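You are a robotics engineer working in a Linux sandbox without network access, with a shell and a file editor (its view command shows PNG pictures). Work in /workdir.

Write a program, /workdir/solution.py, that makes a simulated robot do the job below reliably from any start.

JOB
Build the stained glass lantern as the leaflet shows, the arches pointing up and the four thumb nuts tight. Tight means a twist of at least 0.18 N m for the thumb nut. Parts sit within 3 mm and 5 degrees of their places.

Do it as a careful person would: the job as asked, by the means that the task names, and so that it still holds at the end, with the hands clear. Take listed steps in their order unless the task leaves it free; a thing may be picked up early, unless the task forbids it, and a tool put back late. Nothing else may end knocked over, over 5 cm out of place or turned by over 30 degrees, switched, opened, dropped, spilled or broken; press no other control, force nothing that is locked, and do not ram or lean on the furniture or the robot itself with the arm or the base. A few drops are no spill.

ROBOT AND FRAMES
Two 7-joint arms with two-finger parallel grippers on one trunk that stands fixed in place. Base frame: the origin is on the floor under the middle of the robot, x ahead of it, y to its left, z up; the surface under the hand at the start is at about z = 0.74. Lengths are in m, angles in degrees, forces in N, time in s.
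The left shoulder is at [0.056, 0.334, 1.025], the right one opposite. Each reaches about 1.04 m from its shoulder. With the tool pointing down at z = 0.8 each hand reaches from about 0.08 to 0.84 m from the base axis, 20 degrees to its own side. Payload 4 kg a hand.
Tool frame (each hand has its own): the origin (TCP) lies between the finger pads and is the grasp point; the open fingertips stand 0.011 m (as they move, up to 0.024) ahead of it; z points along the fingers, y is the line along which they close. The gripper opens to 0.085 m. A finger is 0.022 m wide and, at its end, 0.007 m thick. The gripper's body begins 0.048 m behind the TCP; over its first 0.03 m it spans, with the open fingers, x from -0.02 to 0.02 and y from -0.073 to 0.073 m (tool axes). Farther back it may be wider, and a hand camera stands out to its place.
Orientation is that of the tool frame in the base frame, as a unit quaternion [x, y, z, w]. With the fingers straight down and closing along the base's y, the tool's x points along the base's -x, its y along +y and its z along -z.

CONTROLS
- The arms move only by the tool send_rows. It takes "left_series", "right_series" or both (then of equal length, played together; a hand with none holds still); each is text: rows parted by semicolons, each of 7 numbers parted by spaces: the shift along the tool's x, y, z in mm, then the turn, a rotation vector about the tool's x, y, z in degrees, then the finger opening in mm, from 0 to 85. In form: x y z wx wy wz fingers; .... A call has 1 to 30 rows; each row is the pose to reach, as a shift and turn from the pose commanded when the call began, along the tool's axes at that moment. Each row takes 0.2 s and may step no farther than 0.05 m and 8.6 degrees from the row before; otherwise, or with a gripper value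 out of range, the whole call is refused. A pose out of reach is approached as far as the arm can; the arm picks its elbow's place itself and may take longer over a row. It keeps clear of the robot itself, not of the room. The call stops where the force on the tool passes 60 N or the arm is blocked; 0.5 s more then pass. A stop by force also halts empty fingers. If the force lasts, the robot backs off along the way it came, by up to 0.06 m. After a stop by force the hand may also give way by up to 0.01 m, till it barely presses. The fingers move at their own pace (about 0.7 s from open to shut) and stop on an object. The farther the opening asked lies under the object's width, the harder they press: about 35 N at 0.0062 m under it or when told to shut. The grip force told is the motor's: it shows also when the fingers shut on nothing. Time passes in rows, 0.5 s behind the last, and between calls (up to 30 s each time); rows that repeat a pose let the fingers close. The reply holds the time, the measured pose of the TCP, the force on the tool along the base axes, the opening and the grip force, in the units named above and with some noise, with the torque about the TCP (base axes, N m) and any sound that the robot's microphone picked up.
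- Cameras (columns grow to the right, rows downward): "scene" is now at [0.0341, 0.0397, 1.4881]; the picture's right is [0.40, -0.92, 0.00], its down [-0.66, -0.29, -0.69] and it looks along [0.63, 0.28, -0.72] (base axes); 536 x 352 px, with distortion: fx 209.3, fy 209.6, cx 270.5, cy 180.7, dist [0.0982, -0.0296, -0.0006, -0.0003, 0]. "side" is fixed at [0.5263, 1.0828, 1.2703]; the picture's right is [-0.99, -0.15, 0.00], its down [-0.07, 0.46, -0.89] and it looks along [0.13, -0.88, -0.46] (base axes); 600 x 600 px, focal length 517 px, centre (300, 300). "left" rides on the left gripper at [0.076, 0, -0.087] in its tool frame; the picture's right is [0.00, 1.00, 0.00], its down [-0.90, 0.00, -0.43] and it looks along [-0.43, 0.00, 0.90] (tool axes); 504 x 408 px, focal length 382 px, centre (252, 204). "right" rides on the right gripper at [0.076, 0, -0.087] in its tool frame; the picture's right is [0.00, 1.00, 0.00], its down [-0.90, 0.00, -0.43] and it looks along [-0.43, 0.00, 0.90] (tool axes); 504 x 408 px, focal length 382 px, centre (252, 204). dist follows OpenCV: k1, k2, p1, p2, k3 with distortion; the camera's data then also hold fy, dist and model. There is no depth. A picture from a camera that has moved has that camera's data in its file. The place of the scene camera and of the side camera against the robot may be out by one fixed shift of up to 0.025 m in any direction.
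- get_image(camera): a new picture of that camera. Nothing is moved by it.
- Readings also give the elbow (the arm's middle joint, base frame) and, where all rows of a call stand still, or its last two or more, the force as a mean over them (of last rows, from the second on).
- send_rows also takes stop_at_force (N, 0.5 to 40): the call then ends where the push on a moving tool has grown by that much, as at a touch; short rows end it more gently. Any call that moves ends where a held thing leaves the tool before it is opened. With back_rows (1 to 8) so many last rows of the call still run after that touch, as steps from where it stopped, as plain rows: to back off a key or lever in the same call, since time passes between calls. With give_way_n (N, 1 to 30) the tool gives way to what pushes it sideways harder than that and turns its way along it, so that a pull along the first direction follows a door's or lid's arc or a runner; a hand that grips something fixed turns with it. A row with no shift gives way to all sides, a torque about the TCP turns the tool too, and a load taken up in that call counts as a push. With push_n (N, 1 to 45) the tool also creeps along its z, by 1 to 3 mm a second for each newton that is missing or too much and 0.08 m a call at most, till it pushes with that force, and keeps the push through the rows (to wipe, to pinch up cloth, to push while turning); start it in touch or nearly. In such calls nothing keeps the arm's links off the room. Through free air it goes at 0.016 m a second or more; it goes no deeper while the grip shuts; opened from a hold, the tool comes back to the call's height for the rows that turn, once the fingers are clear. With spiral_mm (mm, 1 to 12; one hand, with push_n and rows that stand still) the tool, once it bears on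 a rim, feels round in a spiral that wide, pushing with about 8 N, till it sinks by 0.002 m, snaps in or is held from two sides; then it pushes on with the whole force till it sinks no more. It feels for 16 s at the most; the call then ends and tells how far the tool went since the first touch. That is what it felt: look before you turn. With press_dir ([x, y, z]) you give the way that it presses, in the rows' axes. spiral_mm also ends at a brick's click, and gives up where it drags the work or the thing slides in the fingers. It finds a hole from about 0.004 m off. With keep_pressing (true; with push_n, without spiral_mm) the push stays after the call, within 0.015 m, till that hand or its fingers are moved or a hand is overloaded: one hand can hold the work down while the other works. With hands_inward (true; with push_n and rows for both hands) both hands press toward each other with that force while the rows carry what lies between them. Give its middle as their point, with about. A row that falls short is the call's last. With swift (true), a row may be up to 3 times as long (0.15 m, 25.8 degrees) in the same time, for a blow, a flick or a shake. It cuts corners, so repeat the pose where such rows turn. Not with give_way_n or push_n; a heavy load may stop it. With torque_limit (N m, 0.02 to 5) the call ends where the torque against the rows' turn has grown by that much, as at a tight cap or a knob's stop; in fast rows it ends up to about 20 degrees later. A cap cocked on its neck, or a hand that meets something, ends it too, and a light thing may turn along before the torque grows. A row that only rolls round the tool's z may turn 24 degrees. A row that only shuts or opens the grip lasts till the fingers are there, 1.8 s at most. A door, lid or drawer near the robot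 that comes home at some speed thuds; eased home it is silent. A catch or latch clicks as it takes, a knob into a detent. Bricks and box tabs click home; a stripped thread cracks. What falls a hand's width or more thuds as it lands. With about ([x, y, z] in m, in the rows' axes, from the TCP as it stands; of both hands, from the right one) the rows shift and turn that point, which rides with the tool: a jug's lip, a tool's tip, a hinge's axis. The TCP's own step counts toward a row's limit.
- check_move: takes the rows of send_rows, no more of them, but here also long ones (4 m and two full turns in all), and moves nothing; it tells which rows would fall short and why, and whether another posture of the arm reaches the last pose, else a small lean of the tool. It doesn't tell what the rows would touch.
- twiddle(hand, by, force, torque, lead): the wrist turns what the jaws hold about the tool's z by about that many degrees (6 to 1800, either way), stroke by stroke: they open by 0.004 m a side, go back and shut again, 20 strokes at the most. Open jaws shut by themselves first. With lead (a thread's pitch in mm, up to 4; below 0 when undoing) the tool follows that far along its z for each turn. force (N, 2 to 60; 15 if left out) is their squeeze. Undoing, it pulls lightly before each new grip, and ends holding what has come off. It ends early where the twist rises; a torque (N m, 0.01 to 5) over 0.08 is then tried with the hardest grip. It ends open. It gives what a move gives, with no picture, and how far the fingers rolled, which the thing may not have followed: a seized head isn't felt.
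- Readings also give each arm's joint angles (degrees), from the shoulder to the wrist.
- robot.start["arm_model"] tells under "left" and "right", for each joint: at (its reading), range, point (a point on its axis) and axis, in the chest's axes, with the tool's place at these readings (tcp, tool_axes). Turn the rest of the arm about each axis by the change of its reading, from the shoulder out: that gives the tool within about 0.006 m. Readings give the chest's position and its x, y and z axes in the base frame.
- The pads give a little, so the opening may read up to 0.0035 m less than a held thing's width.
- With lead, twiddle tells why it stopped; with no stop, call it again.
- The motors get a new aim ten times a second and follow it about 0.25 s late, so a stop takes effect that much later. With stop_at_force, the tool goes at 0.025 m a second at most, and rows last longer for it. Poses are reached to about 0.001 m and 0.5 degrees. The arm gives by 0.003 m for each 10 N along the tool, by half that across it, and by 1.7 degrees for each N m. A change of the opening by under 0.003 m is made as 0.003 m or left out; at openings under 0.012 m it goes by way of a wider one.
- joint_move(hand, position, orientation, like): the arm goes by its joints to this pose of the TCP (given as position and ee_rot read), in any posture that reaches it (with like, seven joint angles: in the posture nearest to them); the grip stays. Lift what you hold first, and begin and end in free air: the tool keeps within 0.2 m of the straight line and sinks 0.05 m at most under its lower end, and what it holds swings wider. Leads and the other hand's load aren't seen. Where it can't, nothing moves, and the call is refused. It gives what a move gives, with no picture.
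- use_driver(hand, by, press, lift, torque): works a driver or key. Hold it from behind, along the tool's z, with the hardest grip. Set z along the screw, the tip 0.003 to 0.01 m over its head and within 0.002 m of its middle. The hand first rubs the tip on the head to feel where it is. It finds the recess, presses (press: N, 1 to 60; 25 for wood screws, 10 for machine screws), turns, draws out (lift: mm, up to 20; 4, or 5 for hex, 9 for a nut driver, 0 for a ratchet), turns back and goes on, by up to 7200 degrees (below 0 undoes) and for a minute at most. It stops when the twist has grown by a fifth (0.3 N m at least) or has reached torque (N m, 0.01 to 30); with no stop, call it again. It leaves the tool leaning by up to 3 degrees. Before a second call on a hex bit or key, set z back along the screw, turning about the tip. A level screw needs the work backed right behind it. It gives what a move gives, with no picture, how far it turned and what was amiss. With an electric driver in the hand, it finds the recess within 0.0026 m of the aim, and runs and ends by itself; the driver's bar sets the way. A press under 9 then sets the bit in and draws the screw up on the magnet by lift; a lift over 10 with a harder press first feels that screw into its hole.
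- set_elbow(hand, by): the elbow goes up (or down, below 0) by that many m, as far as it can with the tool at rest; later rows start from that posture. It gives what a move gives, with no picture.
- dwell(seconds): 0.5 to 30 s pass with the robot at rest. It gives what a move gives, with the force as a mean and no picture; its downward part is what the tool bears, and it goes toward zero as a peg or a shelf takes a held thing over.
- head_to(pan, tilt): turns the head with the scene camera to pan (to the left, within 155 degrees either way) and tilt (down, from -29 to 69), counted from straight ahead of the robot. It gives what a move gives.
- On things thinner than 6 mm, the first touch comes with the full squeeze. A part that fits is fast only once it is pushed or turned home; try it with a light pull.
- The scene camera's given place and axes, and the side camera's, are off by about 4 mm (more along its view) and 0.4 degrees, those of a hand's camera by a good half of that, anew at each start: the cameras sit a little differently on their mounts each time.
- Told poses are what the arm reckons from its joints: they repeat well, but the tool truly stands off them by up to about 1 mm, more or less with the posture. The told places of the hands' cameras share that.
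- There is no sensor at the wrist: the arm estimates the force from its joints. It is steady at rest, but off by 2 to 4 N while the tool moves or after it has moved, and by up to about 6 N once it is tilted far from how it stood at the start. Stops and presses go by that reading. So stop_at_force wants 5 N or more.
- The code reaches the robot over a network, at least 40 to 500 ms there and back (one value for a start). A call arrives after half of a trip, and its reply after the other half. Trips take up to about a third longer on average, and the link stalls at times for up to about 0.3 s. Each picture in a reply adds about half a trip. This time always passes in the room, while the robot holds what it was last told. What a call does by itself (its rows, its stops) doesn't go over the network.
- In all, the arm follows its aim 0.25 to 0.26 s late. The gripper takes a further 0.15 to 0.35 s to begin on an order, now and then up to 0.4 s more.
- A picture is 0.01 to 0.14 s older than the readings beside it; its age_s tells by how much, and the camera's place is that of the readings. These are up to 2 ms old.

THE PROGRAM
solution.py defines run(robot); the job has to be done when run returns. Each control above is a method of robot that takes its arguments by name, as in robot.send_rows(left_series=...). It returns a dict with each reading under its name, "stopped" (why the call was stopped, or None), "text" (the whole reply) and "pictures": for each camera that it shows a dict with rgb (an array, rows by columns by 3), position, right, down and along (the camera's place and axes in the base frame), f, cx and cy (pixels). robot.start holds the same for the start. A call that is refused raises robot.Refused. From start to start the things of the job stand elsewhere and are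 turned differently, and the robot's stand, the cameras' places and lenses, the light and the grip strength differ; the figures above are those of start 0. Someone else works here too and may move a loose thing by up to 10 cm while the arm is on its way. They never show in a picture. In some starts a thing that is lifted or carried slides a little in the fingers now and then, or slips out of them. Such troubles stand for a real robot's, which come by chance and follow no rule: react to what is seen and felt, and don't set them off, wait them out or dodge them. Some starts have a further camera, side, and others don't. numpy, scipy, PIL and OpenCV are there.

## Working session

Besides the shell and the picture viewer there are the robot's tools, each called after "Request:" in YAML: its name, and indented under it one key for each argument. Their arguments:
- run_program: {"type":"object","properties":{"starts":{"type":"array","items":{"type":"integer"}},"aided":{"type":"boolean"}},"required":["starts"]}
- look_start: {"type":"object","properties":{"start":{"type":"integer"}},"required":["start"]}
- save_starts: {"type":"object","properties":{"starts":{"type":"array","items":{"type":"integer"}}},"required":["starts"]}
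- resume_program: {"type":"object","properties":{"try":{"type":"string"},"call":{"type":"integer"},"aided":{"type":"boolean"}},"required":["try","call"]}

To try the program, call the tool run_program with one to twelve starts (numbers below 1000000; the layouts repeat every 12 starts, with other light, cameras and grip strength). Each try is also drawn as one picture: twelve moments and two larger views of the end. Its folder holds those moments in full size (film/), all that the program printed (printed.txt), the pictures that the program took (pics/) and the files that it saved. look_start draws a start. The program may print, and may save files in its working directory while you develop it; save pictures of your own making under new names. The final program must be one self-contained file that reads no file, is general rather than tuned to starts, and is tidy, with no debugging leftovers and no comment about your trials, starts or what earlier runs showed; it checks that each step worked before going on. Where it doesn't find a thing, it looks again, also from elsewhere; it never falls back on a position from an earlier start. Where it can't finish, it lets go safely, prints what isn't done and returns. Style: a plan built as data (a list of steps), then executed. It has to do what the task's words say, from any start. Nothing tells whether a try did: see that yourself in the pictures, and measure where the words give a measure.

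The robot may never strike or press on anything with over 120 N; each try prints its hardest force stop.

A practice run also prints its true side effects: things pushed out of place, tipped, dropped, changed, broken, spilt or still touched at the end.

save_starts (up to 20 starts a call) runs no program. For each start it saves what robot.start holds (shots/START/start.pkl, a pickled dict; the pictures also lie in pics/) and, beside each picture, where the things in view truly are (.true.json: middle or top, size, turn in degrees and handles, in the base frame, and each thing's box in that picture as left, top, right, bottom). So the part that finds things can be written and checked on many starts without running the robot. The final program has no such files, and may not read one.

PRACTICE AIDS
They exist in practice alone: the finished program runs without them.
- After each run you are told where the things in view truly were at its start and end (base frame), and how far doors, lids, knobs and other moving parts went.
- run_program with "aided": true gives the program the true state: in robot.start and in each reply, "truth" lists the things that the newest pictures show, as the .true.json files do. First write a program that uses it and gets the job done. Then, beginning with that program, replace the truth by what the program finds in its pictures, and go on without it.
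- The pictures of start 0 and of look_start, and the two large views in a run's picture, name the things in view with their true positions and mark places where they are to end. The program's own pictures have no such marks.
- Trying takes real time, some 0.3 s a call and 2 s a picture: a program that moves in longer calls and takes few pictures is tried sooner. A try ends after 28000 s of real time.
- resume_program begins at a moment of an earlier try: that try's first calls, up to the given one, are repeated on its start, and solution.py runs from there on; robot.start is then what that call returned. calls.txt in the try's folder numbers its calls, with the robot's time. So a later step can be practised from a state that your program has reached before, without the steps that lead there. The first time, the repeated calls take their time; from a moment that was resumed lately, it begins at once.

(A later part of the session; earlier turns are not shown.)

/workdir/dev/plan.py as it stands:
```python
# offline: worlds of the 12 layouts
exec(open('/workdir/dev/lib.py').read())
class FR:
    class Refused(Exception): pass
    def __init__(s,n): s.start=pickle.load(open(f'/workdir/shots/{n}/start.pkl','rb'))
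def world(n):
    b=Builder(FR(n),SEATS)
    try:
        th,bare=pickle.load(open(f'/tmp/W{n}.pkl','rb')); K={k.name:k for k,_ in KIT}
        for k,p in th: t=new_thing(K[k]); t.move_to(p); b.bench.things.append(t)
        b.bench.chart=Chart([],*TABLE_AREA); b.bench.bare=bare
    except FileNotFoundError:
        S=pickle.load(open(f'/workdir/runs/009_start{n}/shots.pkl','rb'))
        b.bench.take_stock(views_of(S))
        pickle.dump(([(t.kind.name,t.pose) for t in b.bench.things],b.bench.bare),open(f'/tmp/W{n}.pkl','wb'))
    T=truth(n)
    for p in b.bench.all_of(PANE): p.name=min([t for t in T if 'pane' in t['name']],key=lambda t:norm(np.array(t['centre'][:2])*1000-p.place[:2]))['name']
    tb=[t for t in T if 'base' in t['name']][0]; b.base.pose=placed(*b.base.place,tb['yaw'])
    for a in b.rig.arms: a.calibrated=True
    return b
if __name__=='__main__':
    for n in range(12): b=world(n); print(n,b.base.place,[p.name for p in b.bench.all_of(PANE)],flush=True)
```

```bash
cd /workdir && cat src/b_shapes.py src/e_holds.py
```

```text
# ---------------------------------------------------------------- shapes

class Shape:
    """Sharp edges (rows of point and direction), cones, whose outline depends on the eye, and convex lumps."""

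    def __init__(self, edges=(), cones=(), lumps=()):
        self.edges = np.vstack([np.empty((0, 6)), *edges])
        self.cones, self.lumps = list(cones), list(lumps)

    def __add__(self, other):
        return Shape([self.edges, other.edges], self.cones + other.cones, self.lumps + other.lumps)

    @cached_property
    def solids(self):
        return [hull(lump) for lump in self.lumps]

    @cached_property
    def corners(self):
        return np.vstack(self.lumps)

    @cached_property
    def skin(self):
        """Points all over the surface."""
        points = [self.corners, self.edges[:, :3]]
        for triangle in (lump[corners] for lump in self.lumps for corners in ConvexHull(lump).simplices):
            count = int(np.ptp(triangle, axis=0).max() / 3) + 1
            i, j = np.triu_indices(count + 1)
            points.append(np.column_stack([i, j - i, count - j]) @ triangle / count)
        points = np.vstack(points)
        return points[np.unique(np.round(points / 4), axis=0, return_index=True)[1]]

    def outline(self, eye):
        edges = [self.edges]
        for x, y, z0, r0, z1, r1 in self.cones:
            width = (r0 + (r1 - r0) * (eye[2] - z0) / (z1 - z0)) / max(np.hypot(eye[0] - x, eye[1] - y), 1e-6)
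            if abs(width) < 1:
                for angle in np.arctan2(eye[1] - y, eye[0] - x) + np.arccos(width) * np.array([1, -1]):
                    c, s = np.cos(angle), np.sin(angle)
                    edges.append(line_edge((x + r0 * c, y + r0 * s, z0), (x + r1 * c, y + r1 * s, z1)))
        return np.vstack(edges)


def line_edge(start, end, spacing=2.5):
    way = np.subtract(end, start, dtype=float)
    count = max(round(norm(way) / spacing), 1)
    shares = (np.arange(count)[:, None] + 0.5) / count
    return np.hstack([start + shares * way, np.tile(way / norm(way), (count, 1))])


def circle_edge(x, y, z, radius):
    angles = np.linspace(0, 2 * np.pi, max(round(2.5 * radius), 14), endpoint=False)
    c, s = np.cos(angles), np.sin(angles)
    return np.column_stack([x + radius * c, y + radius * s, z + 0 * c, -s, c, 0 * c])


def loop_edge(corners, z, spacing=2.5):
    return np.vstack([line_edge((*a, z), (*b, z), spacing) for a, b in zip(corners, corners[1:] + corners[:1])])


def rectangle(half_x, half_y, x=0.0, y=0.0):
    return [(x - half_x, y - half_y), (x + half_x, y - half_y), (x + half_x, y + half_y), (x - half_x, y + half_y)]


def hull(points):
    """The convex solid round the points, as planes whose normals point out."""
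    return np.unique(ConvexHull(points).equations.round(5), axis=0)


def block(corners, z0, z1):
    edges = [loop_edge(corners, z0), loop_edge(corners, z1)] + [line_edge((*c, z0), (*c, z1)) for c in corners]
    return Shape(edges, lumps=[np.array([(*corner, z) for corner in corners for z in (z0, z1)], float)])


def lathe(profile, x=0.0, y=0.0, smooth=()):
    """A round body from its profile, a list of (height, radius); at the smooth heights it shows no edge."""
    cones = [(x, y, z0, r0, z1, r1) for (z0, r0), (z1, r1) in zip(profile, profile[1:]) if z1 > z0]
    rim = circle_edge(0, 0, 0, 8)[:, :3] / 8
    lumps = [np.vstack([rim * r0 + (x, y, z0), rim * r1 + (x, y, z1)]) for _, _, z0, r0, z1, r1 in cones]
    return Shape([circle_edge(x, y, z, r) for z, r in profile if r > 1.5 and z not in smooth], cones, lumps)


TABLE = 740.0
PLATE_TOP, ROD_TOP, ROD_SPACING, THREAD_PITCH = 18.0, 135.0, 46.0, 1.0
POST_LENGTH, POCKET_DEPTH, PANE_HEIGHT, CROWN_THICKNESS, COLLAR_TOP = 110.0, 5.0, 104.0, 4.0, 18.0
POST_FOOT = PLATE_TOP - POCKET_DEPTH
POST_TOP = POST_FOOT + POST_LENGTH
CROWN_TOP = POST_TOP + CROWN_THICKNESS
CORNERS = rectangle(ROD_SPACING, ROD_SPACING)
WINDOW = [(-21, 13), (21, 13), (21, 62), (19, 72), (15, 80), (0, 92), (-15, 80), (-19, 72), (-21, 62)]
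DIAMOND = [(0, 30.5), (13, 50.5), (0, 70.5), (-13, 50.5)]
PANE_COLOURS = {"red pane": (2, -1, -1), "yellow pane": (1, 0.5, -1.5),
                "green pane": (-0.7, 1.7, -1), "blue pane": (-1, -0.6, 1.6)}
PANE_LEADS = np.vstack([loop_edge(WINDOW, 0), loop_edge(DIAMOND, 0)])[:, [0, 2, 1, 3, 5, 4]]


def base_shape():
    shape = block(rectangle(67, 67), 4, PLATE_TOP)
    shape += Shape([circle_edge(0, 0, PLATE_TOP + 8.5, radius) for radius in (21.6, 23.6)])
    for x, y in CORNERS:
        rod = lathe([(PLATE_TOP + 3, 3), (ROD_TOP - 2, 3)], x, y)
        shape += Shape([circle_edge(x, y, ROD_TOP, 2), loop_edge(rectangle(11.4, 11.4, x, y), PLATE_TOP)],
                       rod.cones, rod.lumps)
    return shape


def post_shape():
    side = np.array([(10, -10), (10, -2.8), (5.75, -2.8), (5.75, 2.8), (10, 2.8)])
    section = [tuple(corner) for yaw in range(0, 360, 90) for corner in side @ turn(z=-yaw)[:2, :2]]
    edges = [loop_edge(section, POST_LENGTH, 1.5), loop_edge(section, 0), circle_edge(0, 0, POST_LENGTH, 3.75)]
    edges += [line_edge((*corner, 0), (*corner, POST_LENGTH)) for corner in section if max(np.abs(corner)) > 9]
    return Shape(edges, lumps=block(rectangle(10, 10), 0, POST_LENGTH).lumps)


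def pane_shape():
    corners = rectangle(39.25, 2)
    ends = [line_edge((x, -1, z), (x, 1, z), 0.15) for x in (-39.25, 39.25) for z in (0, PANE_HEIGHT)]
    return block(corners, 0, PANE_HEIGHT) + Shape(ends)


def crown_shape():
    holes = [circle_edge(x, y, CROWN_THICKNESS, 3.75) for x, y in CORNERS] + [circle_edge(0, 0, COLLAR_TOP - 2, 25)]
    return (block(rectangle(60, 60), 0, CROWN_THICKNESS) + lathe([(CROWN_THICKNESS, 28), (COLLAR_TOP, 28)])
            + Shape(holes))


@dataclass(frozen=True, eq=False)
class Kind:
    """What is known of a kind of thing before it is seen."""
    name: str
    shape: Shape
    period: float               # the turn after which it looks the same; 0 for round things
    width: float = 0.0          # between the fingers, gripped from above
    tip_height: float = 0.0     # of the fingertips in that grip
    grip_period: float = 15.0
    leans: tuple = (0,)         # by how much it may be leaned in its slot
    lies_at: float = 90.0       # its lean when it has fallen over
    rises_from: float = 0.0     # the lean from which it rocks back upright
    slots: tuple = ()           # the kind and place of each thing that it carries in the kit


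POST = Kind("post", post_shape(), 90, 20, POST_LENGTH - 38, 90)
PANE = Kind("pane", pane_shape(), 180, 4, PANE_HEIGHT - 36, 180, (0, -2.5, 2.5))
CROWN = Kind("crown plate", crown_shape(), 90, 56, CROWN_THICKNESS + 2)
CANDLE = Kind("candle", lathe([(0, 19), (48.5, 19.1)]), 0, 38, 16, rises_from=12)
NUT = Kind("thumb nut", lathe([(0, 12.55), (12, 12.55), (12, 7.9), (16, 4), (20, 6.2), (29.5, 0.7)]), 0, 25.4, 2.5,
           lies_at=123, rises_from=36)
ROOF = Kind("roof", lathe([(0, 24.4), (8, 24.4), (8, 36.1), (10.35, 36.1), (48, 4.5), (52, 4.5), (54.8, 9.25),
                           (66, 9.25), (70.85, 5.1)], smooth=(66,)), 0, 18, 46, lies_at=116, rises_from=28)
BASE = Kind("base", base_shape(), 90, 48, PLATE_TOP + 2, 90)
HOLDER = Kind("post holder", block(rectangle(55, 55), 0, 20), 90,
              slots=[(POST, shift(x, y, 6)) for x, y in rectangle(33, 33)])
RACK = Kind("pane rack", block(rectangle(52, 95), 0, 22), 180,
            slots=[(PANE, shift(0, y, 6)) for y in (-78, -26, 26, 78)])


def tip_lead(gap):
    """How far the fingertips stand ahead of the TCP."""
    return np.sqrt(57.15 ** 2 - (gap / 2 - 5.4) ** 2) - 32.5


@lru_cache(maxsize=64)
def hand_shape(gap):
    """The hand in the tool frame; its first five lumps are the fingers and the palm."""
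    def box(xs, ys, zs):
        return np.array(list(itertools.product(xs, ys, zs)), float)

    tip, inner, knuckle = tip_lead(gap), gap / 2, 65 + gap / 10
    finger = [np.vstack([box((-11, 11), (inner, inner + 7.5), (tip, tip - 38)),
                         box((-11, 11), (inner + 13,), (tip - 20, tip - 38))]),
              np.vstack([box((-14, 14), (inner + 1, inner + 26), (tip - 38,)),
                         box((-20, 20), (inner + 4, inner + 30), (tip - 48,)),
                         box((-20, 20), (6, knuckle), (-58, -90))])]
    body = [box((-30, 28), (-38, 38), (-52, -75)), box((-54, 45), (-39, 39), (-75, -300)),
            box((60, 98), (-24, 24), (-78, -116)), box((40, 85), (-47, 47), (-116, -155))]
    return Shape(lumps=finger + [lump * (1, -1, 1) for lump in finger] + body)


@dataclass(eq=False)
class Thing:
    kind: Kind
    pose: np.ndarray
    name: str = ""
    riders: list = field(default_factory=list)

    @property
    def place(self):
        return self.pose[:3, 3]

    @property
    def middle(self):
        return moved(self.pose, self.kind.shape.corners[:, 2].max() / 2 * UP)

    @property
    def lowest(self):
        return moved(self.pose, self.kind.shape.corners)[:, 2].min()

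    @property
    def pieces(self):
        return [self, *self.riders]

    def move_to(self, pose):
        change = pose @ inverse(self.pose)
        for piece in self.pieces:
            piece.pose = change @ piece.pose

    def edges(self, eye):
        local = self.kind.shape.outline(moved(inverse(self.pose), eye))
        return np.hstack([moved(self.pose, local[:, :3]), local[:, 3:] @ self.pose[:3, :3].T])

    def points(self):
        """Points all over the thing and what rides on it."""
        return np.vstack([moved(piece.pose, piece.kind.shape.skin) for piece in self.pieces])

    def solids(self, margin=0.0):
        return [planes @ inverse(self.pose) - (0, 0, 0, margin) for planes in self.kind.shape.solids]


def alike(kind, pose, other, distance, angle):
    """Whether two poses of a thing agree, but for turns that leave it looking the same."""
    error, middle = inverse(other) @ pose, Thing(kind, np.eye(4)).middle
    spin = wrapped(swing_and_yaw(error)[1], kind.period) if kind.period else 0
    return norm(moved(error, middle) - middle) < distance and max(lean_of(error), abs(spin)) < angle


def new_thing(kind):
    """A thing as it comes in the kit, standing at the origin of the table."""
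    pose = shift(z=TABLE)
    return Thing(kind, pose, kind.name, [Thing(rider, pose @ slot, rider.name) for rider, slot in kind.slots])


# ---------------------------------------------------------------- choosing a hold

TILTS = (0, 10, 20, 30, 40, 50)
ROUND = (0, 20, 160, 180, 200, 340)
ALONG_PANE = [(0, z) for z in range(14, 91, 19)]
ROUND_PANE = [(x, z) for x in (-25, 0, 25) for z in (14, 52, 90) if x or z != 52]

# Grips for parts that have fallen over: the width, the turns about the part's axis, the spots (x, z) to aim at,
# the angles from its top, and how far the fingertips pass the spot.
SIDE_GRIPS = {
    POST: [(20, (0, 90, 180, 270), [(0, z) for z in range(15, 96, 16)], range(45, 136, 15), (8, 2))],
    CANDLE: [(38, ROUND, [(0, 24), (0, 34)], range(45, 181, 15), (14, 8))],
    NUT: [(25.4, ROUND, [(0, 6)], range(60, 181, 8), (9, 6, 4))],
    ROOF: [(18, ROUND, [(0, 61)], range(60, 141, 8), (8, 5, 2))],
    PANE: [(4, (0, 180), ROUND_PANE, range(0, 181, 15), (10,)),
           (78.5, (90, 270), ALONG_PANE, range(50, 131, 20), (8,)),
           (78.5, (90, 270), ALONG_PANE, (90,), (1.7,)),
           (78.5, (90, 270), ALONG_PANE, (80, 100), (-0.25,)),
           (78.5, (90, 270), ALONG_PANE, (70, 110), (-2.2,))],
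}
MEETING_PLACE = (520, 0, 990)


class Hand:
    """The room that the hand takes, with what it carries."""

    def __init__(self, gap, load=None, grip=None):
        self.solids, self.corners = hand_shape(gap).solids, hand_shape(gap).corners
        if load:
            self.solids = self.solids + Thing(load.kind, inverse(grip)).solids()
            self.corners = np.vstack([self.corners, moved(inverse(grip), load.kind.shape.corners)])

    def lowest(self, pose):
        return moved(pose, self.corners)[:, 2].min()

    def meets(self, pose, obstacles, margin):
        local = moved(inverse(pose), obstacles)
        near = np.all((local > self.corners.min(0) - margin) & (local < self.corners.max(0) + margin), axis=1)
        return inside(local[near], self.solids, margin).any()


@dataclass(eq=False)
class Hold:
    arm: Arm
    width: float
    grip: np.ndarray            # the tool in the frame of the thing
    effort: float = 0.0
    lean: float = None          # of an upright thing, once the fingers have straightened it
    spin: np.ndarray = None     # how the thing is turned in its seat; None if it cannot be mounted in this hold

    def grasp(self, thing):
        if self.lean is None:
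            return thing.pose @ self.grip
        return standing(thing) @ turned_about(self.grip, 8 * UP, (self.lean, 0, 0))


def open_width(width):
    return min(width + 18, 85)


def backed(pose, distance):
    return pose @ shift(z=-distance)


def top_grip(kind, yaw, tilt):
    """The pose of the tool in the frame of a thing that it holds from above, with the hand tilted toward yaw."""
    corner_drop = 11 * np.sin(np.radians(tilt))
    tips = turn(z=yaw) @ shift(-(12 - corner_drop) * np.tan(np.radians(tilt)), 0, kind.tip_height + corner_drop)
    return tips @ tool_pose((0, 0, 0), 0, -tilt) @ shift(z=-tip_lead(kind.width))


@lru_cache(maxsize=None)
def side_grips(kind):
    """The width, pose and effort of each grip for a part that has fallen over."""
    grips = []
    for width, *choices in SIDE_GRIPS.get(kind, ()):
        for yaw, (x, z), angle, depth, camera_side in itertools.product(*choices, (1, -1)):
            grip = (turn(z=yaw) @ shift(x, 0, z) @ turn(y=camera_side * angle) @ DOWNWARD
                    @ shift(z=depth - tip_lead(width)))
            if not Hand(width + 4).meets(grip, kind.shape.skin, 0.5):
                grips.append((width, grip, 2 + max(8 - depth, 0) / 4 + (z / 60 if kind is PANE else 0)))
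    return grips


def cheapest(options, *costs):
    """The least sum of the costs and the option that has it. A cost is only worked out while its option can win."""
    heap = [(0.0, 0, i, option) for i, option in enumerate(options)]
    while heap:
        total, stage, i, option = heapq.heappop(heap)
        if stage == len(costs):
            return total, option
        total += costs[stage](option)
        if total < np.inf:
            heapq.heappush(heap, (total, stage + 1, i, option))
    return np.inf, None


def strain(arm, pose, rise):
    """How awkward a pose is for an arm that must also lift from it; endless if it cannot be done."""
    if pose[2, 2] > -np.cos(np.radians(68)) or arm.spare_reach(shift(z=rise) @ pose) < 7:
        return np.inf
    spare, roll, bend = arm.spare_reach(shift(z=rise) @ pose), abs(arm.roll(pose)), arm.bend(pose)
    across = -arm.side * arm.bearing(arm.wrist(backed(pose, 60)))
    if roll > 140 or abs(bend) > 110 or across > 72:
        return np.inf
    return ((roll / 110) ** 2 + max(30 - spare, 0) / 15 + max(bend - 100, 0) / 10 + np.clip(20 - bend, 0, 45) / 15
            + max(across - 48, 0) / 10)


def stance(thing, width, grip):
    """The cost and pose of the best way to set a thing on the table from a grip: upright, or else lying."""
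    kind = thing.kind
    square = turn(z=90 - heading(grip[:3, 1]))
    leans = [(lean / 20, lean) for lean in np.arange(0, kind.rises_from + 1, 4)]
    leans += [(6 + abs(extra) / 6, kind.lies_at + extra) for extra in (-24, -12, 0, 12, 24)]
    options = []
    for (cost, lean), side in itertools.product(leans, (1, -1)):
        pose = turn(y=side * lean) @ square
        pose = shift(z=TABLE - Thing(kind, pose).lowest) @ pose
        tilt = lean_of(pose @ grip @ DOWNWARD)
        if tilt < 55 and Hand(width).lowest(pose @ grip) > TABLE:
            options.append((cost + tilt / 40, pose))
    return min(options, key=lambda option: option[0], default=(np.inf, None))


class Planner:
    """Chooses how the hands take one thing and where they bring it."""

    def __init__(self, bench, thing):
        self.bench, self.thing, self.obstacles = bench, thing, bench.obstacles(thing)

    def top_holds(self, arms, tilts=TILTS, in_the_air=False):
        kind = self.thing.kind
        leans = (None,) if in_the_air or lean_of(self.thing.pose) > 7 else kind.leans
        return [Hold(arm, kind.width, top_grip(kind, yaw, tilt), tilt / 15 + abs(lean or 0) / 4, lean)
                for arm, yaw, tilt, lean in itertools.product(arms, np.arange(0, 360, kind.grip_period), tilts, leans)]

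    def side_holds(self, arms):
        upright = lean_of(self.thing.pose) < 7
        return [Hold(arm, width, grip, effort + 6 * upright)
                for arm in arms for width, grip, effort in side_grips(self.thing.kind)]

    def crowding(self, width, pose, obstacles=None, margins=(1, 4, 8)):
        """How near the open hand comes to the obstacles on its way to a pose; endless if it meets one."""
        hand, obstacles = Hand(open_width(width)), self.obstacles if obstacles is None else obstacles
        if any(hand.meets(backed(pose, margins[0] + back), obstacles, margins[0]) for back in (0, 30, 70, 120)):
            return np.inf
        return sum(0.7 * hand.meets(backed(pose, margin), obstacles, margin) for margin in margins[1:])

    def best_hold(self, holds, *further_costs):
        """The hold that is easiest to take, all costs counted, or None."""
        def reach(hold):
            grasp = hold.grasp(self.thing)
            if Hand(hold.width).lowest(grasp) < TABLE:
                return np.inf
            failures = sum(alike(BASE, grasp, failed, 60, 25) and grasp[:3, 0] @ failed[:3, 0] > 0.9
                           for failed in self.bench.failed_grasps)
            return (hold.effort + strain(hold.arm, grasp, 20) + (not hold.arm.calibrated) + 3 * failures
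                    + max(lean_of(grasp @ DOWNWARD) - 45, 0) / 4)

        return cheapest(holds, reach, lambda hold: self.crowding(hold.width, hold.grasp(self.thing)), *further_costs)[1]

    def mounting(self, arm, grip, seat):
        """The cost of the easiest way to lower the thing into its seat in this grip, and its spin in the seat."""
        kind, pose = self.thing.kind, self.bench.base.pose @ seat.pose
        return cheapest([turn(z=spin) for spin in range(0, 360, kind.period or 15)],
                        lambda spin: strain(arm, pose @ spin @ grip, seat.drop + 8),
                        lambda spin: self.crowding(kind.width, pose @ spin @ grip))

    def hold_to_mount(self, arms, seat):
        holds = self.top_holds(arms, (0,) if self.thing.kind is NUT else TILTS)
        hold = self.best_hold(holds, lambda hold: self.mounting(hold.arm, hold.grip, seat)[0])
        return hold and replace(hold, spin=self.mounting(hold.arm, hold.grip, seat)[1])

    def hold_to_draw(self, arms, way):
        """The fingers keep a thing best if they close along the way that it is drawn."""
        return self.best_hold(self.top_holds(arms),
                              lambda hold: strain(hold.arm, shift(*way) @ hold.grasp(self.thing), 0),
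                              lambda hold: 6 * (1 - abs(hold.grasp(self.thing)[:3, 1] @ unit(way))))

    def hold_to_move(self, arms):
        """Any hold in which the thing can be lifted, to be set down better or handed over."""
        return self.best_hold(self.top_holds(arms) + self.side_holds(arms),
                              lambda hold: 0 if self.thing.kind is PANE else stance(self.thing, hold.width, hold.grip)[0])

    def resting_place(self, arm, builder, kept_free=()):
        """Where the arm sets down what it holds: in a roomy place within easy reach of the builder arm, or None."""
        thing, pose = self.thing, stance(self.thing, arm.hold.width, arm.grip)[1]
        if pose is None:
            return None
        room, distance = self.bench.room_for(thing, kept_free=kept_free)(SPOTS), builder.distance(SPOTS)
        costs = (np.linalg.norm(SPOTS - thing.place[:2], axis=1) / 150 + np.maximum(70 - room, 0) / 15
                 + np.maximum(np.abs(distance - 520) - 90, 0) / 15 + np.maximum(arm.distance(SPOTS) - 760, 0) / 15)
        options = [(costs[i], placed(*SPOTS[i], 0, yaw) @ pose) for i in np.argsort(costs + 1e3 * (room < 15))[:600:12]
                   for yaw in range(0, 360, 15) if room[i] >= 15]
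        if thing.kind is PANE and lean_of(pose) < 45:
            options = [(0, slot @ turn(z=spin)) for slot, carrier in self.bench.homes(thing) if carrier.kind is RACK
                       for spin in (0, 180)]

        def awkwardness(rest):
            along_reach = abs(rest[:3, 2] @ turn(z=builder.bearing(rest[:3, 3]))[:3, 0])
            return strain(arm, rest @ arm.grip, 30) + 4 * along_reach * (lean_of(rest) > 60)

        option = cheapest(options, lambda option: option[0], lambda option: awkwardness(option[1]),
                          lambda option: self.crowding(arm.hold.width, option[1] @ arm.grip, margins=(1, 10, 25)))[1]
        return option and option[1]

    def meeting(self, giver, taker):
        """The cost and the pose of the thing for passing it from one hold to another, the hands forming a V."""
        ways = giver.grip[:3, 2], taker.grip[:3, 2]
        if not 40 < angle_between(*ways) < 132:
            return np.inf, None
        down, across = unit(ways[0] + ways[1]), unit(ways[0] - ways[1]) * giver.arm.side
        upright = np.eye(4)
        upright[:3, :3] = np.cross(across, down), -across, -down
        upright = upright @ shift(*-Thing(self.thing.kind, np.eye(4)).middle)
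        poses = [placed(*MEETING_PLACE, yaw) @ turn(x=roll) @ turn(y=-pitch) @ upright
                 for yaw, roll, pitch in itertools.product((0, -30, 30), (0, -15, 15), (0, 20))]
        cost, pose = cheapest(poses, *(lambda pose, hold=hold: strain(hold.arm, pose @ hold.grip, 0)
                                       + (lean_of(pose @ hold.grip @ DOWNWARD) / 60) ** 2 for hold in (giver, taker)))
        for moving, still in ((taker, giver), (giver, taker)):
            if cost < np.inf:
                cost += self.crowding(moving.width, moving.grip, moved(still.grip, hand_shape(still.width).skin), (6, 14, 25))
        return cost, pose

    def hold_to_take_over(self, giver, taker, seat):
        """A hold for the taker in which it can mount the thing, or else from which the giver can take it back."""
        def finals(arm):
            holds = self.top_holds([arm], in_the_air=True)
            endings = [self.mounting(arm, hold.grip, seat) for hold in holds]
            return [replace(hold, effort=hold.effort + cost, spin=spin)
                    for hold, (cost, spin) in zip(holds, endings) if cost < np.inf]

        def best_after(hold, holds, *further_costs):
            return cheapest(holds, lambda other: other.effort, lambda other: self.meeting(hold, other)[0], *further_costs)

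        present, returns = replace(giver.hold, grip=giver.grip), finals(giver)
        return (best_after(present, finals(taker))[1]
                or best_after(present, self.side_holds([taker]), lambda hold: min(best_after(hold, returns)[0], 20))[1])
```

```bash
cd /workdir && cat src/c_vision.py; cat dev/mock.py
```

```text
# ---------------------------------------------------------------- pictures

def sampled(image, pixels, smoothness=cv2.INTER_LINEAR):
    pixels = np.float32(pixels)
    if pixels.size == 0:
        return np.zeros((*pixels.shape[:-1], *image.shape[2:]), np.float32)
    values = cv2.remap(image, pixels.reshape(len(pixels), -1, 2), None, smoothness, borderMode=cv2.BORDER_REPLICATE)
    return values.reshape(*pixels.shape[:-1], *image.shape[2:])


def hidden(points, eye, solids):
    """Which of the points lie in or behind one of the solids."""
    result = np.zeros(len(points), bool)
    for planes in solids:
        at_point, at_eye = points @ planes[:, :3].T + planes[:, 3], planes[:, :3] @ eye + planes[:, 3]
        crossing = at_point / np.where(at_point == at_eye, 1e-9, at_point - at_eye)
        enters = np.where(at_point > 0, np.where(at_eye > 0, 2, crossing), 0).max(1)
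        leaves = np.where((at_eye > 0) & (at_point <= 0), crossing, 1).min(1)
        result |= enters < leaves
    return result


def inside(points, solids, margin=0.0):
    """Which of the points lie in one of the solids."""
    result = np.zeros(len(points), bool)
    for planes in solids:
        result |= (points @ planes[:, :3].T + planes[:, 3]).max(1) < margin
    return result


def camera_pose(picture):
    left, _, right = np.linalg.svd(np.transpose([picture["right"], picture["down"], picture["along"]]))
    pose = shift(*np.array(picture["position"]) * 1000)
    pose[:3, :3] = left @ right
    return pose


class View:
    """A picture from a hand camera, with the place of the camera and the hand."""

    def __init__(self, picture, arm):
        self.arm, self.told = arm, camera_pose(picture)
        self.tool = self.told @ inverse(arm.mount)
        self.rgb = np.float32(picture["rgb"])
        self.light = cv2.GaussianBlur(self.rgb, (0, 0), 0.5)
        self.focal, self.centre = picture["f"], np.array([picture["cx"], picture["cy"]]) - 0.5
        fingers = [moved(self.tool, lump) for lump in hand_shape(arm.gap).lumps[:5]]
        self.fingers, self.open = [hull(lump) for lump in fingers], self.beside(fingers)
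        self.load = arm.load
        self.load_solids = Thing(arm.load.kind, self.tool @ inverse(arm.grip)).solids(1.0) if arm.load else []
        self.table_colour = np.median(self.rgb[self.open], axis=0)

    @property
    def camera(self):
        return self.told @ self.arm.mount_error

    @property
    def eye(self):
        return self.camera[:3, 3]

    def pixels(self, points):
        local = moved(inverse(self.camera), points)
        return local[..., :2] / np.maximum(local[..., 2:], 5) * self.focal + self.centre

    def beside(self, lumps):
        mask = np.zeros(self.rgb.shape[:2], np.uint8)
        for lump in lumps:
            cv2.fillConvexPoly(mask, cv2.convexHull(np.int32(self.pixels(lump))), 1)
        return cv2.dilate(mask, np.ones((19, 19))) == 0

    def shows(self, points, things, own=None):
        """Which of the points are in the picture and hidden neither by the fingers nor by one of the things."""
        pixels = self.pixels(points)
        shown = np.all((pixels > 3) & (pixels < np.array(self.rgb.shape[1::-1]) - 4), axis=1)
        margin = 3.0 if not self.arm.calibrated else -0.3 if own and own is self.load else 1.0
        solids = [planes - (0, 0, 0, margin) for planes in self.fingers]
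        for thing in things:
            if thing is own or thing is not self.load:
                solids += thing.solids(-0.2 if thing is own else 0.6)
        if own is not self.load:
            solids += self.load_solids
        shown[shown] = ~hidden(points[shown], self.eye, solids)
        return shown

    def edges_of(self, thing, others):
        """The points and directions of the visible edges of a thing and of what rides on it."""
        things = thing.pieces + [other for other in others if other not in thing.pieces]
        outlines = [(piece, piece.edges(self.eye)) for piece in thing.pieces]
        return np.vstack([edges[self.shows(edges[:, :3], things, piece)] for piece, edges in outlines])

    def measure(self, edges, width):
        """Seeks the edges in the picture, within width pixels to either side.

        Gives for each its offset in pixels, its contrast, and how the offset answers to a shift of the point.
        """
        points = edges[:, :3]
        pixels = self.pixels(points)
        along = unit(self.pixels(points + edges[:, 3:] * 0.1) - pixels)
        across = along[:, ::-1] * (-1, 1)
        steps = np.arange(-width - 1, width + 1.01, 0.5)
        profile = np.mean([sampled(self.light, (pixels + k * along)[:, None] + across[:, None] * steps[:, None],
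                                   cv2.INTER_CUBIC) for k in (-1, 0, 1)], axis=0)
        slope = np.linalg.norm(profile[:, 2:] - profile[:, :-2], axis=2)
        contrast = slope / (np.linalg.norm(profile[:, 1:-1], axis=2) + 0.15 * norm(self.table_colour))
        steps = steps[1:-1]
        peaks = np.zeros_like(slope, bool)
        peaks[:, 1:-1] = (slope[:, 1:-1] >= slope[:, 2:]) & (slope[:, 1:-1] >= slope[:, :-2])
        merit = peaks * np.minimum(contrast, 0.25) * np.exp(-(steps / width) ** 2)
        rows, best = np.arange(len(points)), np.clip(merit.argmax(1), 1, len(steps) - 2)
        before, peak, after = (slope[rows, best + k] for k in (-1, 0, 1))
        offsets = steps[best] + 0.25 * (before - after) / np.minimum(before - 2 * peak + after, -1e-9) * peaks[rows, best]
        response = np.stack([((self.pixels(points + 0.1 * axis) - pixels) * across).sum(1) * 10 for axis in np.eye(3)], 1)
        return offsets, contrast[rows, best] * peaks[rows, best], response

    def colour_at(self, points, things, own=None):
        """The colours of those points that can be seen, as multiples of the colour of the table."""
        return sampled(self.rgb, self.pixels(points[self.shows(points, things, own)])) / self.table_colour

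    def unexplained_edges(self, things):
        """The edges in the picture that belong to none of the things.

        Gives the ray to each, the normal of the plane through it and the eye, and a map of those normals.
        """
        tones = np.uint8(np.clip(50 * np.log2(self.light / self.table_colour + 0.15) + 150, 0, 255))
        known = np.zeros(self.open.shape, np.uint8)
        for thing in things:
            columns, rows = np.int32(self.pixels(self.edges_of(thing, things)[:, :3]) + 0.5).T
            known[rows, columns] = 1
        edges = (cv2.Canny(tones, 25, 50) > 0) & self.open & (cv2.dilate(known, np.ones((5, 5))) == 0)
        slope = cv2.Sobel(tones, cv2.CV_32F, 1, 0) + 1j * cv2.Sobel(tones, cv2.CV_32F, 0, 1)
        doubled = (slope ** 2).sum(2) * edges
        angle = np.arctan2(*(cv2.GaussianBlur(part, (0, 0), 1) for part in (doubled.imag, doubled.real))) / 2
        slant = (np.dstack(np.indices(edges.shape)[::-1]) - self.centre) / self.focal
        rays = unit(np.dstack([slant, np.ones(edges.shape)])) @ self.camera[:3, :3].T
        normals = unit(np.cross(rays, np.dstack([-np.sin(angle), np.cos(angle), 0 * angle]) @ self.camera[:3, :3].T))
        nearness = np.exp(-(cv2.distanceTransform(np.uint8(~edges), cv2.DIST_L2, 5) / 2.5) ** 2)
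        return rays[edges][::2], normals[edges][::2], np.float32(normals * nearness[..., None])


# ---------------------------------------------------------------- fitting shapes to pictures

EDGE_NOISE = 1.5
FAINT = 0.035
ON_TABLE = (10, 10, 1, 0, 0, 10)


def twist(change):
    return shift(*change[:3]) @ turn(*change[3:])


def twist_response(edges, response, frame):
    """How the offsets of edges answer to shifts along the axes of a frame and turns about them."""
    axes = frame[:3, :3]
    return np.hstack([response @ axes, np.radians(np.cross(edges[:, :3] - frame[:3, 3], response) @ axes)])


def robust_step(matrix, offsets, contrast, width, spread, so_far):
    """The change that explains the offsets best, given how far each unknown may be off."""
    trust = np.clip(contrast / 0.15, 0, 1) * (contrast > FAINT) / EDGE_NOISE ** 2
    stiffness = 1 / np.maximum(spread, 1e-6) ** 2
    step = np.zeros(len(spread))
    for tolerance in (1.0, 0.5, 0.3, 0.2, 0.2):
        weighted = matrix.T * trust / (1 + ((offsets - matrix @ step) / (tolerance * width)) ** 2)
        step = np.linalg.solve(weighted @ matrix + np.diag(stiffness), weighted @ offsets - stiffness * so_far)
    return step


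def fit(thing, views, others, spread=ON_TABLE, frame=None, widths=(6, 4, 2.5, 1.5, 1.5), guess=(0,) * 6):
    """Moves the thing till its edges match the pictures; tells which share of them does.

    spread says how far it may be off, along and about the axes of the frame, and guess where to begin.
    """
    frame = shift(*thing.place) if frame is None else frame
    start, change = thing.pose, np.array(guess, float)
    thing.move_to(frame @ twist(change) @ inverse(frame) @ start)
    for width in widths:
        matrix, offsets, contrast = [], [], []
        for view in views:
            edges = view.edges_of(thing, others)
            found = view.measure(edges, width)
            matrix.append(twist_response(edges, found[2], frame @ shift(*change[:3])))
            offsets.append(found[0])
            contrast.append(found[1])
        matrix, offsets, contrast = np.vstack(matrix), np.hstack(offsets), np.hstack(contrast)
        if len(offsets) < 25:
            return 0.0
        step = robust_step(matrix, offsets, contrast, width, np.array(spread), change)
        change += step
        thing.move_to(frame @ twist(change) @ inverse(frame) @ start)
    tolerance = np.maximum(0.8, 0.3 * np.linalg.norm(matrix[:, :3], axis=1))
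    return float(np.mean((contrast > 2 * FAINT) & (np.abs(offsets - matrix @ step) < tolerance)))


def best_fit(thing, views, others, guesses, **options):
    """Fits from each of the guesses and keeps the best."""
    start, best, best_pose = thing.pose, 0.0, thing.pose
    for guess in guesses:
        support = fit(thing, views, others, guess=guess, **options)
        if support > best:
            best, best_pose = support, thing.pose
        thing.move_to(start)
    thing.move_to(best_pose)
    return best


def calibrate(arm, views, sightings, thing, others):
    """Finds how the camera truly sits on the hand, from where one thing seems to be in views from many sides."""
    frame, start = shift(*thing.place), thing.pose
    spread = np.array([10, 10, 0.7, 0, 0, 10] + [2.5, 2.5, 4] + [0.3] * 3 + [0.4] * 3 * len(views))
    change = np.hstack([np.zeros(12), *(np.array(sightings) - thing.place)])
    for width in (5, 3, 3, 2, 1.5, 1.5):
        matrix, offsets, contrast = [], [], []
        for i, view in enumerate(views):
            own = slice(12 + 3 * i, 15 + 3 * i)
            thing.move_to(frame @ shift(*change[own]) @ twist(change[:6]) @ inverse(frame) @ start)
            edges = view.edges_of(thing, others)
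            found = view.measure(edges, width)
            rows = np.zeros((len(edges), len(spread)))
            rows[:, :6] = twist_response(edges, found[2], frame @ shift(*change[:3]))
            rows[:, 6:12] = -twist_response(edges, found[2], view.camera)
            rows[:, own] = found[2]
            matrix.append(rows)
            offsets.append(found[0])
            contrast.append(found[1])
        change += robust_step(np.vstack(matrix), np.hstack(offsets), np.hstack(contrast), width, spread, change)
        arm.mount_error = twist(change[6:12])
    thing.move_to(frame @ twist(change[:6]) @ inverse(frame) @ start)
    arm.calibrated = True


def colour_scores(pane, views, things):
    """How well the glass of a pane matches each of the colours; all 0 if it cannot be seen."""
    glass = moved(pane.pose, list(itertools.product((-31, -27, 27, 31), (-2.1, 2.1), range(24, 96, 4))))
    colours = [colour * view.table_colour for view in views if abs(unit(view.eye - pane.middle) @ pane.pose[:3, 1]) > 0.15
               for colour in view.colour_at(glass, things, pane)]
    hue = np.median(colours, axis=0) / (1.15, 1, 0.85) if len(colours) >= 10 else np.zeros(3)
    return unit(np.array(list(PANE_COLOURS.values()))) @ unit(hue - hue.mean())


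def arch_score(pane, views, things):
    """How well the pale window of a pane is seen where it should be, for its pose."""
    grid = np.mgrid[-27:28:2, 10:96:2].reshape(2, -1).T.astype(float)
    inside_of = [[cv2.pointPolygonTest(np.float32(outline), point, False) > 0 for point in map(tuple, grid)]
                 for outline in (WINDOW, DIAMOND)]
    pale, score = np.float32(inside_of[0]) - inside_of[1], 0.0
    for view in views:
        facing = unit(moved(inverse(pane.pose), view.eye) - (0, 0, PANE_HEIGHT / 2))[1]
        points = moved(pane.pose, np.insert(grid, 1, 2.1 * np.sign(facing), axis=1))
        shown = view.shows(points, things, pane)
        if abs(facing) > 0.15 and 0.2 < np.mean(pale[shown] if shown.any() else 0) < 0.8:
            paleness = sampled(view.rgb, view.pixels(points[shown])).min(1)
            score += np.nan_to_num(np.corrcoef(paleness, pale[shown])[0, 1]) * shown.mean()
    return score


def wick_score(candle, views, things):
    """Above 0 if a wick is seen on the top of a candle, below 0 if none is, and 0 if the top is hidden."""
    specks = []
    for view in views:
        plain = cv2.medianBlur(view.rgb, 5).mean(2)
        speck = cv2.dilate(np.abs(view.rgb.mean(2) - plain) / (plain + 20), np.ones((5, 5)))
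        wick = moved(candle.pose, [(0, 0, 53), (0, 0, 56)])
        specks += list(sampled(speck, view.pixels(wick[view.shows(wick, things, candle)])))
    return np.median(specks) - 0.05 if specks else 0.0


# ---------------------------------------------------------------- searching the table

class Chart:
    """What some views show of a part of the table, laid out on a grid."""
    CELL = 2.0

    def __init__(self, views, low, high):
        self.views, self.low = views, np.array(low, float)
        self.size = tuple(int(n) for n in np.subtract(high, low) / self.CELL)
        self.edge_maps = {}

    def layers(self, height):
        """Each picture as it falls on a level plane, and where it is valid."""
        grid = np.array([[self.CELL, 0, self.low[0]], [0, self.CELL, self.low[1]], [0, 0, height], [0, 0, 1]])
        for view in self.views:
            lens = np.array([[view.focal, 0, view.centre[0]], [0, view.focal, view.centre[1]], [0, 0, 1]])
            matrix = lens @ inverse(view.camera)[:3] @ grid
            blur = 0.35 * self.CELL * view.focal / max(view.eye[2] - height, 50)
            colours, valid = (cv2.warpPerspective(image, matrix, self.size, flags=cv2.WARP_INVERSE_MAP | cv2.INTER_LINEAR)
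                              for image in (cv2.GaussianBlur(view.rgb / view.table_colour, (0, 0), blur),
                                            np.float32(view.open)))
            yield colours, cv2.erode(valid, np.ones((3, 3))) > 0.99

    def edge_map(self, height):
        """The edges that the views agree on at this height, as complex numbers with twice their direction."""
        if height not in self.edge_maps:
            total, count = 0, 0
            for colours, valid in self.layers(height):
                slope = cv2.Sobel(colours, -1, 1, 0) + 1j * cv2.Sobel(colours, -1, 0, 1)
                total = total + (slope ** 2).sum(2) / ((np.abs(slope) ** 2).sum(2) + 0.5) * valid
                count = count + valid
            mean = -total / np.maximum(count, 1)
            self.edge_maps[height] = [cv2.GaussianBlur(np.float32(part), (0, 0), 0.8) for part in (mean.real, mean.imag)]
        return self.edge_maps[height]

    def candidates(self, thing, period, count):
        """The poses, shifted and turned on the table, in which the level edges of the thing match best."""
        eye = thing.place + 450 * UP
        edges = np.vstack([piece.edges(eye) for piece in thing.pieces])
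        solids = [planes for piece in thing.pieces for planes in piece.solids(-0.2)]
        edges = edges[~hidden(edges[:, :3], eye, solids) & (np.abs(edges[:, 5]) < 0.5)]
        spots, ways = (edges[:, :2] - eye[:2]) @ (1, 1j) / self.CELL, edges[:, 3:5] @ (1, 1j)
        levels = np.round(edges[:, 2] / 4) * 4
        main_levels = [level for level in np.unique(levels) if np.mean(levels == level) > 0.12]
        radius = int(np.abs(spots).max()) + 2
        best, best_yaw = np.full(self.size[::-1], -1.0), np.zeros(self.size[::-1])
        for yaw in np.arange(0, max(period, 1), 130 / radius):
            spin, score = np.exp(1j * np.radians(yaw)), 0
            for level in main_levels:
                spot, way = spots[levels == level] * spin + radius * (1 + 1j), ways[levels == level] * spin
                kernel = np.zeros((2 * radius + 1,) * 2, complex)
                np.add.at(kernel, (np.int32(spot.imag + 0.5), np.int32(spot.real + 0.5)), way ** 2 / len(edges))
                for layer, part in zip(self.edge_map(level), (kernel.real, kernel.imag)):
                    score = score + cv2.filter2D(layer, -1, np.float32(part), borderType=cv2.BORDER_CONSTANT)
            best_yaw[score > best] = yaw
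            best = np.maximum(best, score)
        rows, columns = np.nonzero(best == cv2.dilate(best, np.ones((9, 9))))
        found = []
        for i in np.argsort(-best[rows, columns])[:count]:
            x, y = self.low + self.CELL * np.array([columns[i], rows[i]])
            found.append((best[rows[i], columns[i]],
                          placed(x, y, 0, best_yaw[rows[i], columns[i]]) @ shift(*-eye[:2]) @ thing.pose))
        return found

    def bare(self):
        """Where some view shows the wood of the table."""
        bare = np.zeros(self.size[::-1], bool)
        for colours, valid in self.layers(TABLE):
            brightness = colours.mean(2)
            bare |= valid & (brightness > 0.5) & (np.ptp(colours, axis=2) < 0.25 * brightness)
        return bare

    def footprint(self, points, size=None):
        mask = np.zeros(size or self.size[::-1], np.uint8)
        return cv2.fillConvexPoly(mask, cv2.convexHull(np.int32((points[:, :2] - self.low) / self.CELL + 0.5)), 1) > 0

    def read(self, layer, places):
        return sampled(np.float32(layer), (places[..., :2] - self.low) / self.CELL)


def edges_in_space(views, things):
    """Points and directions of the edges that several views agree on and that belong to none of the things."""
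    found, heights, edges = [view.unexplained_edges(things) for view in views], TABLE + np.arange(0, 220, 2.0), []
    for view, (rays, normals, _) in zip(views, found):
        points = view.eye + rays[:, None] * ((heights - view.eye[2]) / rays[:, 2:])[..., None]
        level, votes, doubled = np.cross(rays, normals), 0, 0.02
        for other, (_, _, normal_map) in zip(views, found):
            if other is not view:
                seen = sampled(normal_map, other.pixels(points), cv2.INTER_NEAREST)
                crossing = np.einsum("ijk,ik->ij", seen, rays + 1j * level)
                votes, doubled = votes + (seen ** 2).sum(2) - 6 * np.abs(crossing) ** 2, doubled + crossing ** 2
        votes += 6 * (np.abs(doubled) - 0.02)
        best = np.arange(len(rays)), votes.argmax(1)
        slope = np.angle(doubled[best])[:, None] / 2
        edges.append(np.hstack([points[best], level * np.cos(slope) - rays * np.sin(slope)])[votes[best] > 1.5])
    edges = np.vstack(edges)
    return edges[~inside(edges[:, :3], [planes for thing in things for planes in thing.solids(2.5)])]


class Matcher:
    """Matches a kind of thing, any way up, to edges in space."""

    def __init__(self, kind, edges):
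        self.kind, self.edges, self.tree = kind, edges, cKDTree(edges[:, :3])
        self.random = np.random.default_rng(0)
        outline = kind.shape.outline(np.array([900.0, 0, 30]))
        self.model = self.random.permutation(np.vstack([outline, PANE_LEADS]) if kind is PANE else outline)
        self.middle = self.model[:, :3].mean(0)
        self.model[:, :3] -= self.middle
        self.size = np.linalg.norm(self.model[:, :3], axis=1).max()

    def rate(self, axes, places, count, reach):
        """For each of many poses: the share of so many points of the model that have a like edge within reach."""
        points, ways = (np.einsum("nij,kj->nki", axes, part) for part in np.hsplit(self.model[:count], 2))
        points += places[:, None]
        distance, nearest = self.tree.query(points, distance_upper_bound=reach)
        alike = (self.edges[nearest % len(self.edges), 3:] * ways).sum(2) ** 4
        return np.mean(alike * (1 - np.minimum(distance / reach, 1) ** 2), 1) * (points[..., 2].min(1) > TABLE - reach)

    def rating(self, pose):
        return self.rate(pose[None, :3, :3], moved(pose, self.middle)[None], 300, 3)[0]

    def likely_poses(self, count, samples=150000):
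        """Lays random edges of the model on random edges in space, and betters the poses that match best."""
        def drawn(edges):
            edges = self.random.choice(edges, samples)
            way = edges[:, 3:] * self.random.choice((-1, 1), (samples, 1))
            across = unit(np.cross(way, self.random.normal(size=way.shape)))
            return edges[:, :3], np.stack([way, across, np.cross(way, across)], 2)

        (there, axes_there), (here, axes_here) = drawn(self.edges), drawn(self.model)
        axes = axes_there @ axes_here.transpose(0, 2, 1)
        places, reach = there - np.einsum("nij,nj->ni", axes, here), min(self.size / 8 + 2, 7)
        for points, kept in ((14, 8000), (70, 400)):
            best = np.argsort(-self.rate(axes, places, points, reach))[:kept]
            axes, places = axes[best], places[best]
        for step in (4, 2, 1):
            rates = self.rate(axes, places, 100, min(reach, 2 + step))
            for turns, shifts in self.random.normal(size=(10, 2, *places.shape)) * step:
                trial = Rotation.from_rotvec(0.7 * turns / self.size).as_matrix() @ axes, places + 0.5 * shifts
                new_rates = self.rate(*trial, 100, min(reach, 2 + step))
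                better = new_rates > rates
                axes[better], places[better], rates[better] = trial[0][better], trial[1][better], new_rates[better]
        poses = []
        for i in np.argsort(-rates):
            pose = shift(*places[i] - axes[i] @ self.middle)
            pose[:3, :3] = axes[i]
            if len(poses) < count and not any(alike(self.kind, pose, other, reach, 20) for other in poses):
                poses.append(pose)
        return poses
# offline: whole control flow on a kinematic stand-in (no vision)
exec(open('/workdir/dev/plan.py').read().split("if __name__")[0])
class Mock(FR):
    def __init__(s,n):
        FR.__init__(s,n); s.r=dict(s.start); s.P={}; s.t=0; s.calls=0; s.minz=1e9; s.hook=None
        for h in('left','right'):
            s.P[h]=shift(*np.array(s.r[h+'_position'])*1000); s.P[h][:3,:3]=Rotation.from_quat(s.r[h+'_ee_rot']).as_matrix()
        s.roll={h:None for h in s.P}
    def reply(s,stopped=None):
        for h,P in s.P.items(): s.r[h+'_position']=P[:3,3]/1000; s.r[h+'_ee_rot']=Rotation.from_matrix(P[:3,:3]).as_quat()
        for a in s.b.rig.arms: s.r[a.name+'_joint angles']=[0]*5+[a.bend(s.P[a.name]),-a.roll_sign*a.roll(s.P[a.name])]
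        s.r['stopped']=stopped; s.r['time']=s.t; s.calls+=1; return dict(s.r)
    def send_rows(s,stop_at_force=None,torque_limit=None,**k):
        dur=0
        for a in s.b.rig.arms:
            h=a.name
            if h+'_series' not in k: continue
            rows=np.array([[float(x) for x in r.split()] for r in k[h+'_series'].split(';')]); assert len(rows)<=30
            last=np.eye(4); d=0
            for r in rows:
                T=shift(*r[:3])@turn(*r[3:6]); st=norm(T[:3,3]-last[:3,3])
                tv=turn_of(inverse(last)@T); assert st<=50 and (norm(tv)<=8.6 or norm(tv)<=24 and st<.01 and norm(tv[:2])<.01),('step',st,turn_of(inverse(last)@T)); last=T
                d+=max(.2,st/25 if stop_at_force else 0)
                if a.spare_reach(s.P[h]@T)<0: print('   OUT OF REACH',h,(s.P[h]@T)[:3,3])
            s.P[h]=s.P[h]@last; dur=max(dur,d)
            s.r[h+'_finger_gap']=(rows[-1,6] if rows[-1,6]>0 else s.width)/1000
        s.t+=dur+.8
        if torque_limit: s.strokes=getattr(s,'strokes',0)+1; return s.reply('torque' if s.strokes%14 in(11,12,13,0) else None)
        return s.reply(s.hook and s.hook(s))
    def joint_move(s,hand,position,orientation,like):
        print('[unwind]',end=' '); s.P[hand]=shift(*np.array(position)*1000); s.P[hand][:3,:3]=Rotation.from_quat(orientation).as_matrix(); s.t+=11; return s.reply()
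    def get_image(s,camera):
        a=[a for a in s.b.rig.arms if a.name==camera][0]; C=shift(*a.offset)@s.P[camera]@a.mount; s.t+=.4
        return {'pictures':{camera:dict(rgb=np.full((408,504,3),128,np.uint8),position=C[:3,3]/1000,right=C[:3,0],down=C[:3,1],along=C[:3,2],f=382,cx=252,cy=204)}}
def fit(*a,**k): return 1.0
def calibrate(arm,*a): arm.calibrated=True
Bench.face_front=Bench.name_panes=Bench.seek=Bench.tell_top_from_bottom=lambda *a:True
Bench.search=lambda s,t,v:(settle(t),True)[1]
Bench.take_stock0=Bench.take_stock
_take=Builder.take
def take(s,t,h): s.rig.robot.width=h.width; print(t.name[:6]+':%s%.0f'%(h.arm.name[0],lean_of(h.grasp(t)@DOWNWARD)),end=' ',flush=True); return _take(s,t,h)
Builder.take=take
for _n in ('set_down','hand_over','draw'):
    def _w(f=getattr(Builder,_n),n=_n):
        def g(*a,**k): print('['+n+']',end=' '); return f(*a,**k)
        return g
    setattr(Builder,_n,_w())
def mocked(n):
    Bench.take_stock=Bench.take_stock0; seek=Bench.seek
    w=world(n); m=Mock(n); b=Builder(m,SEATS); b.bench=w.bench; m.b=b; Bench.take_stock=lambda *a:None
    return b,m
def mock(n):
    b,m=mocked(n); t0=time.time(); print(n,end=' ')
    undone=list(itertools.dropwhile(lambda s:attempt(b,s),PLAN)); b.finish()
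    print('| undone',len(undone),'t %.0f calls %d cpu %.0f'%(m.t,m.calls,time.time()-t0),flush=True)
if __name__=='__main__':
    for n in sys.argv[1:]: mock(int(n))
```

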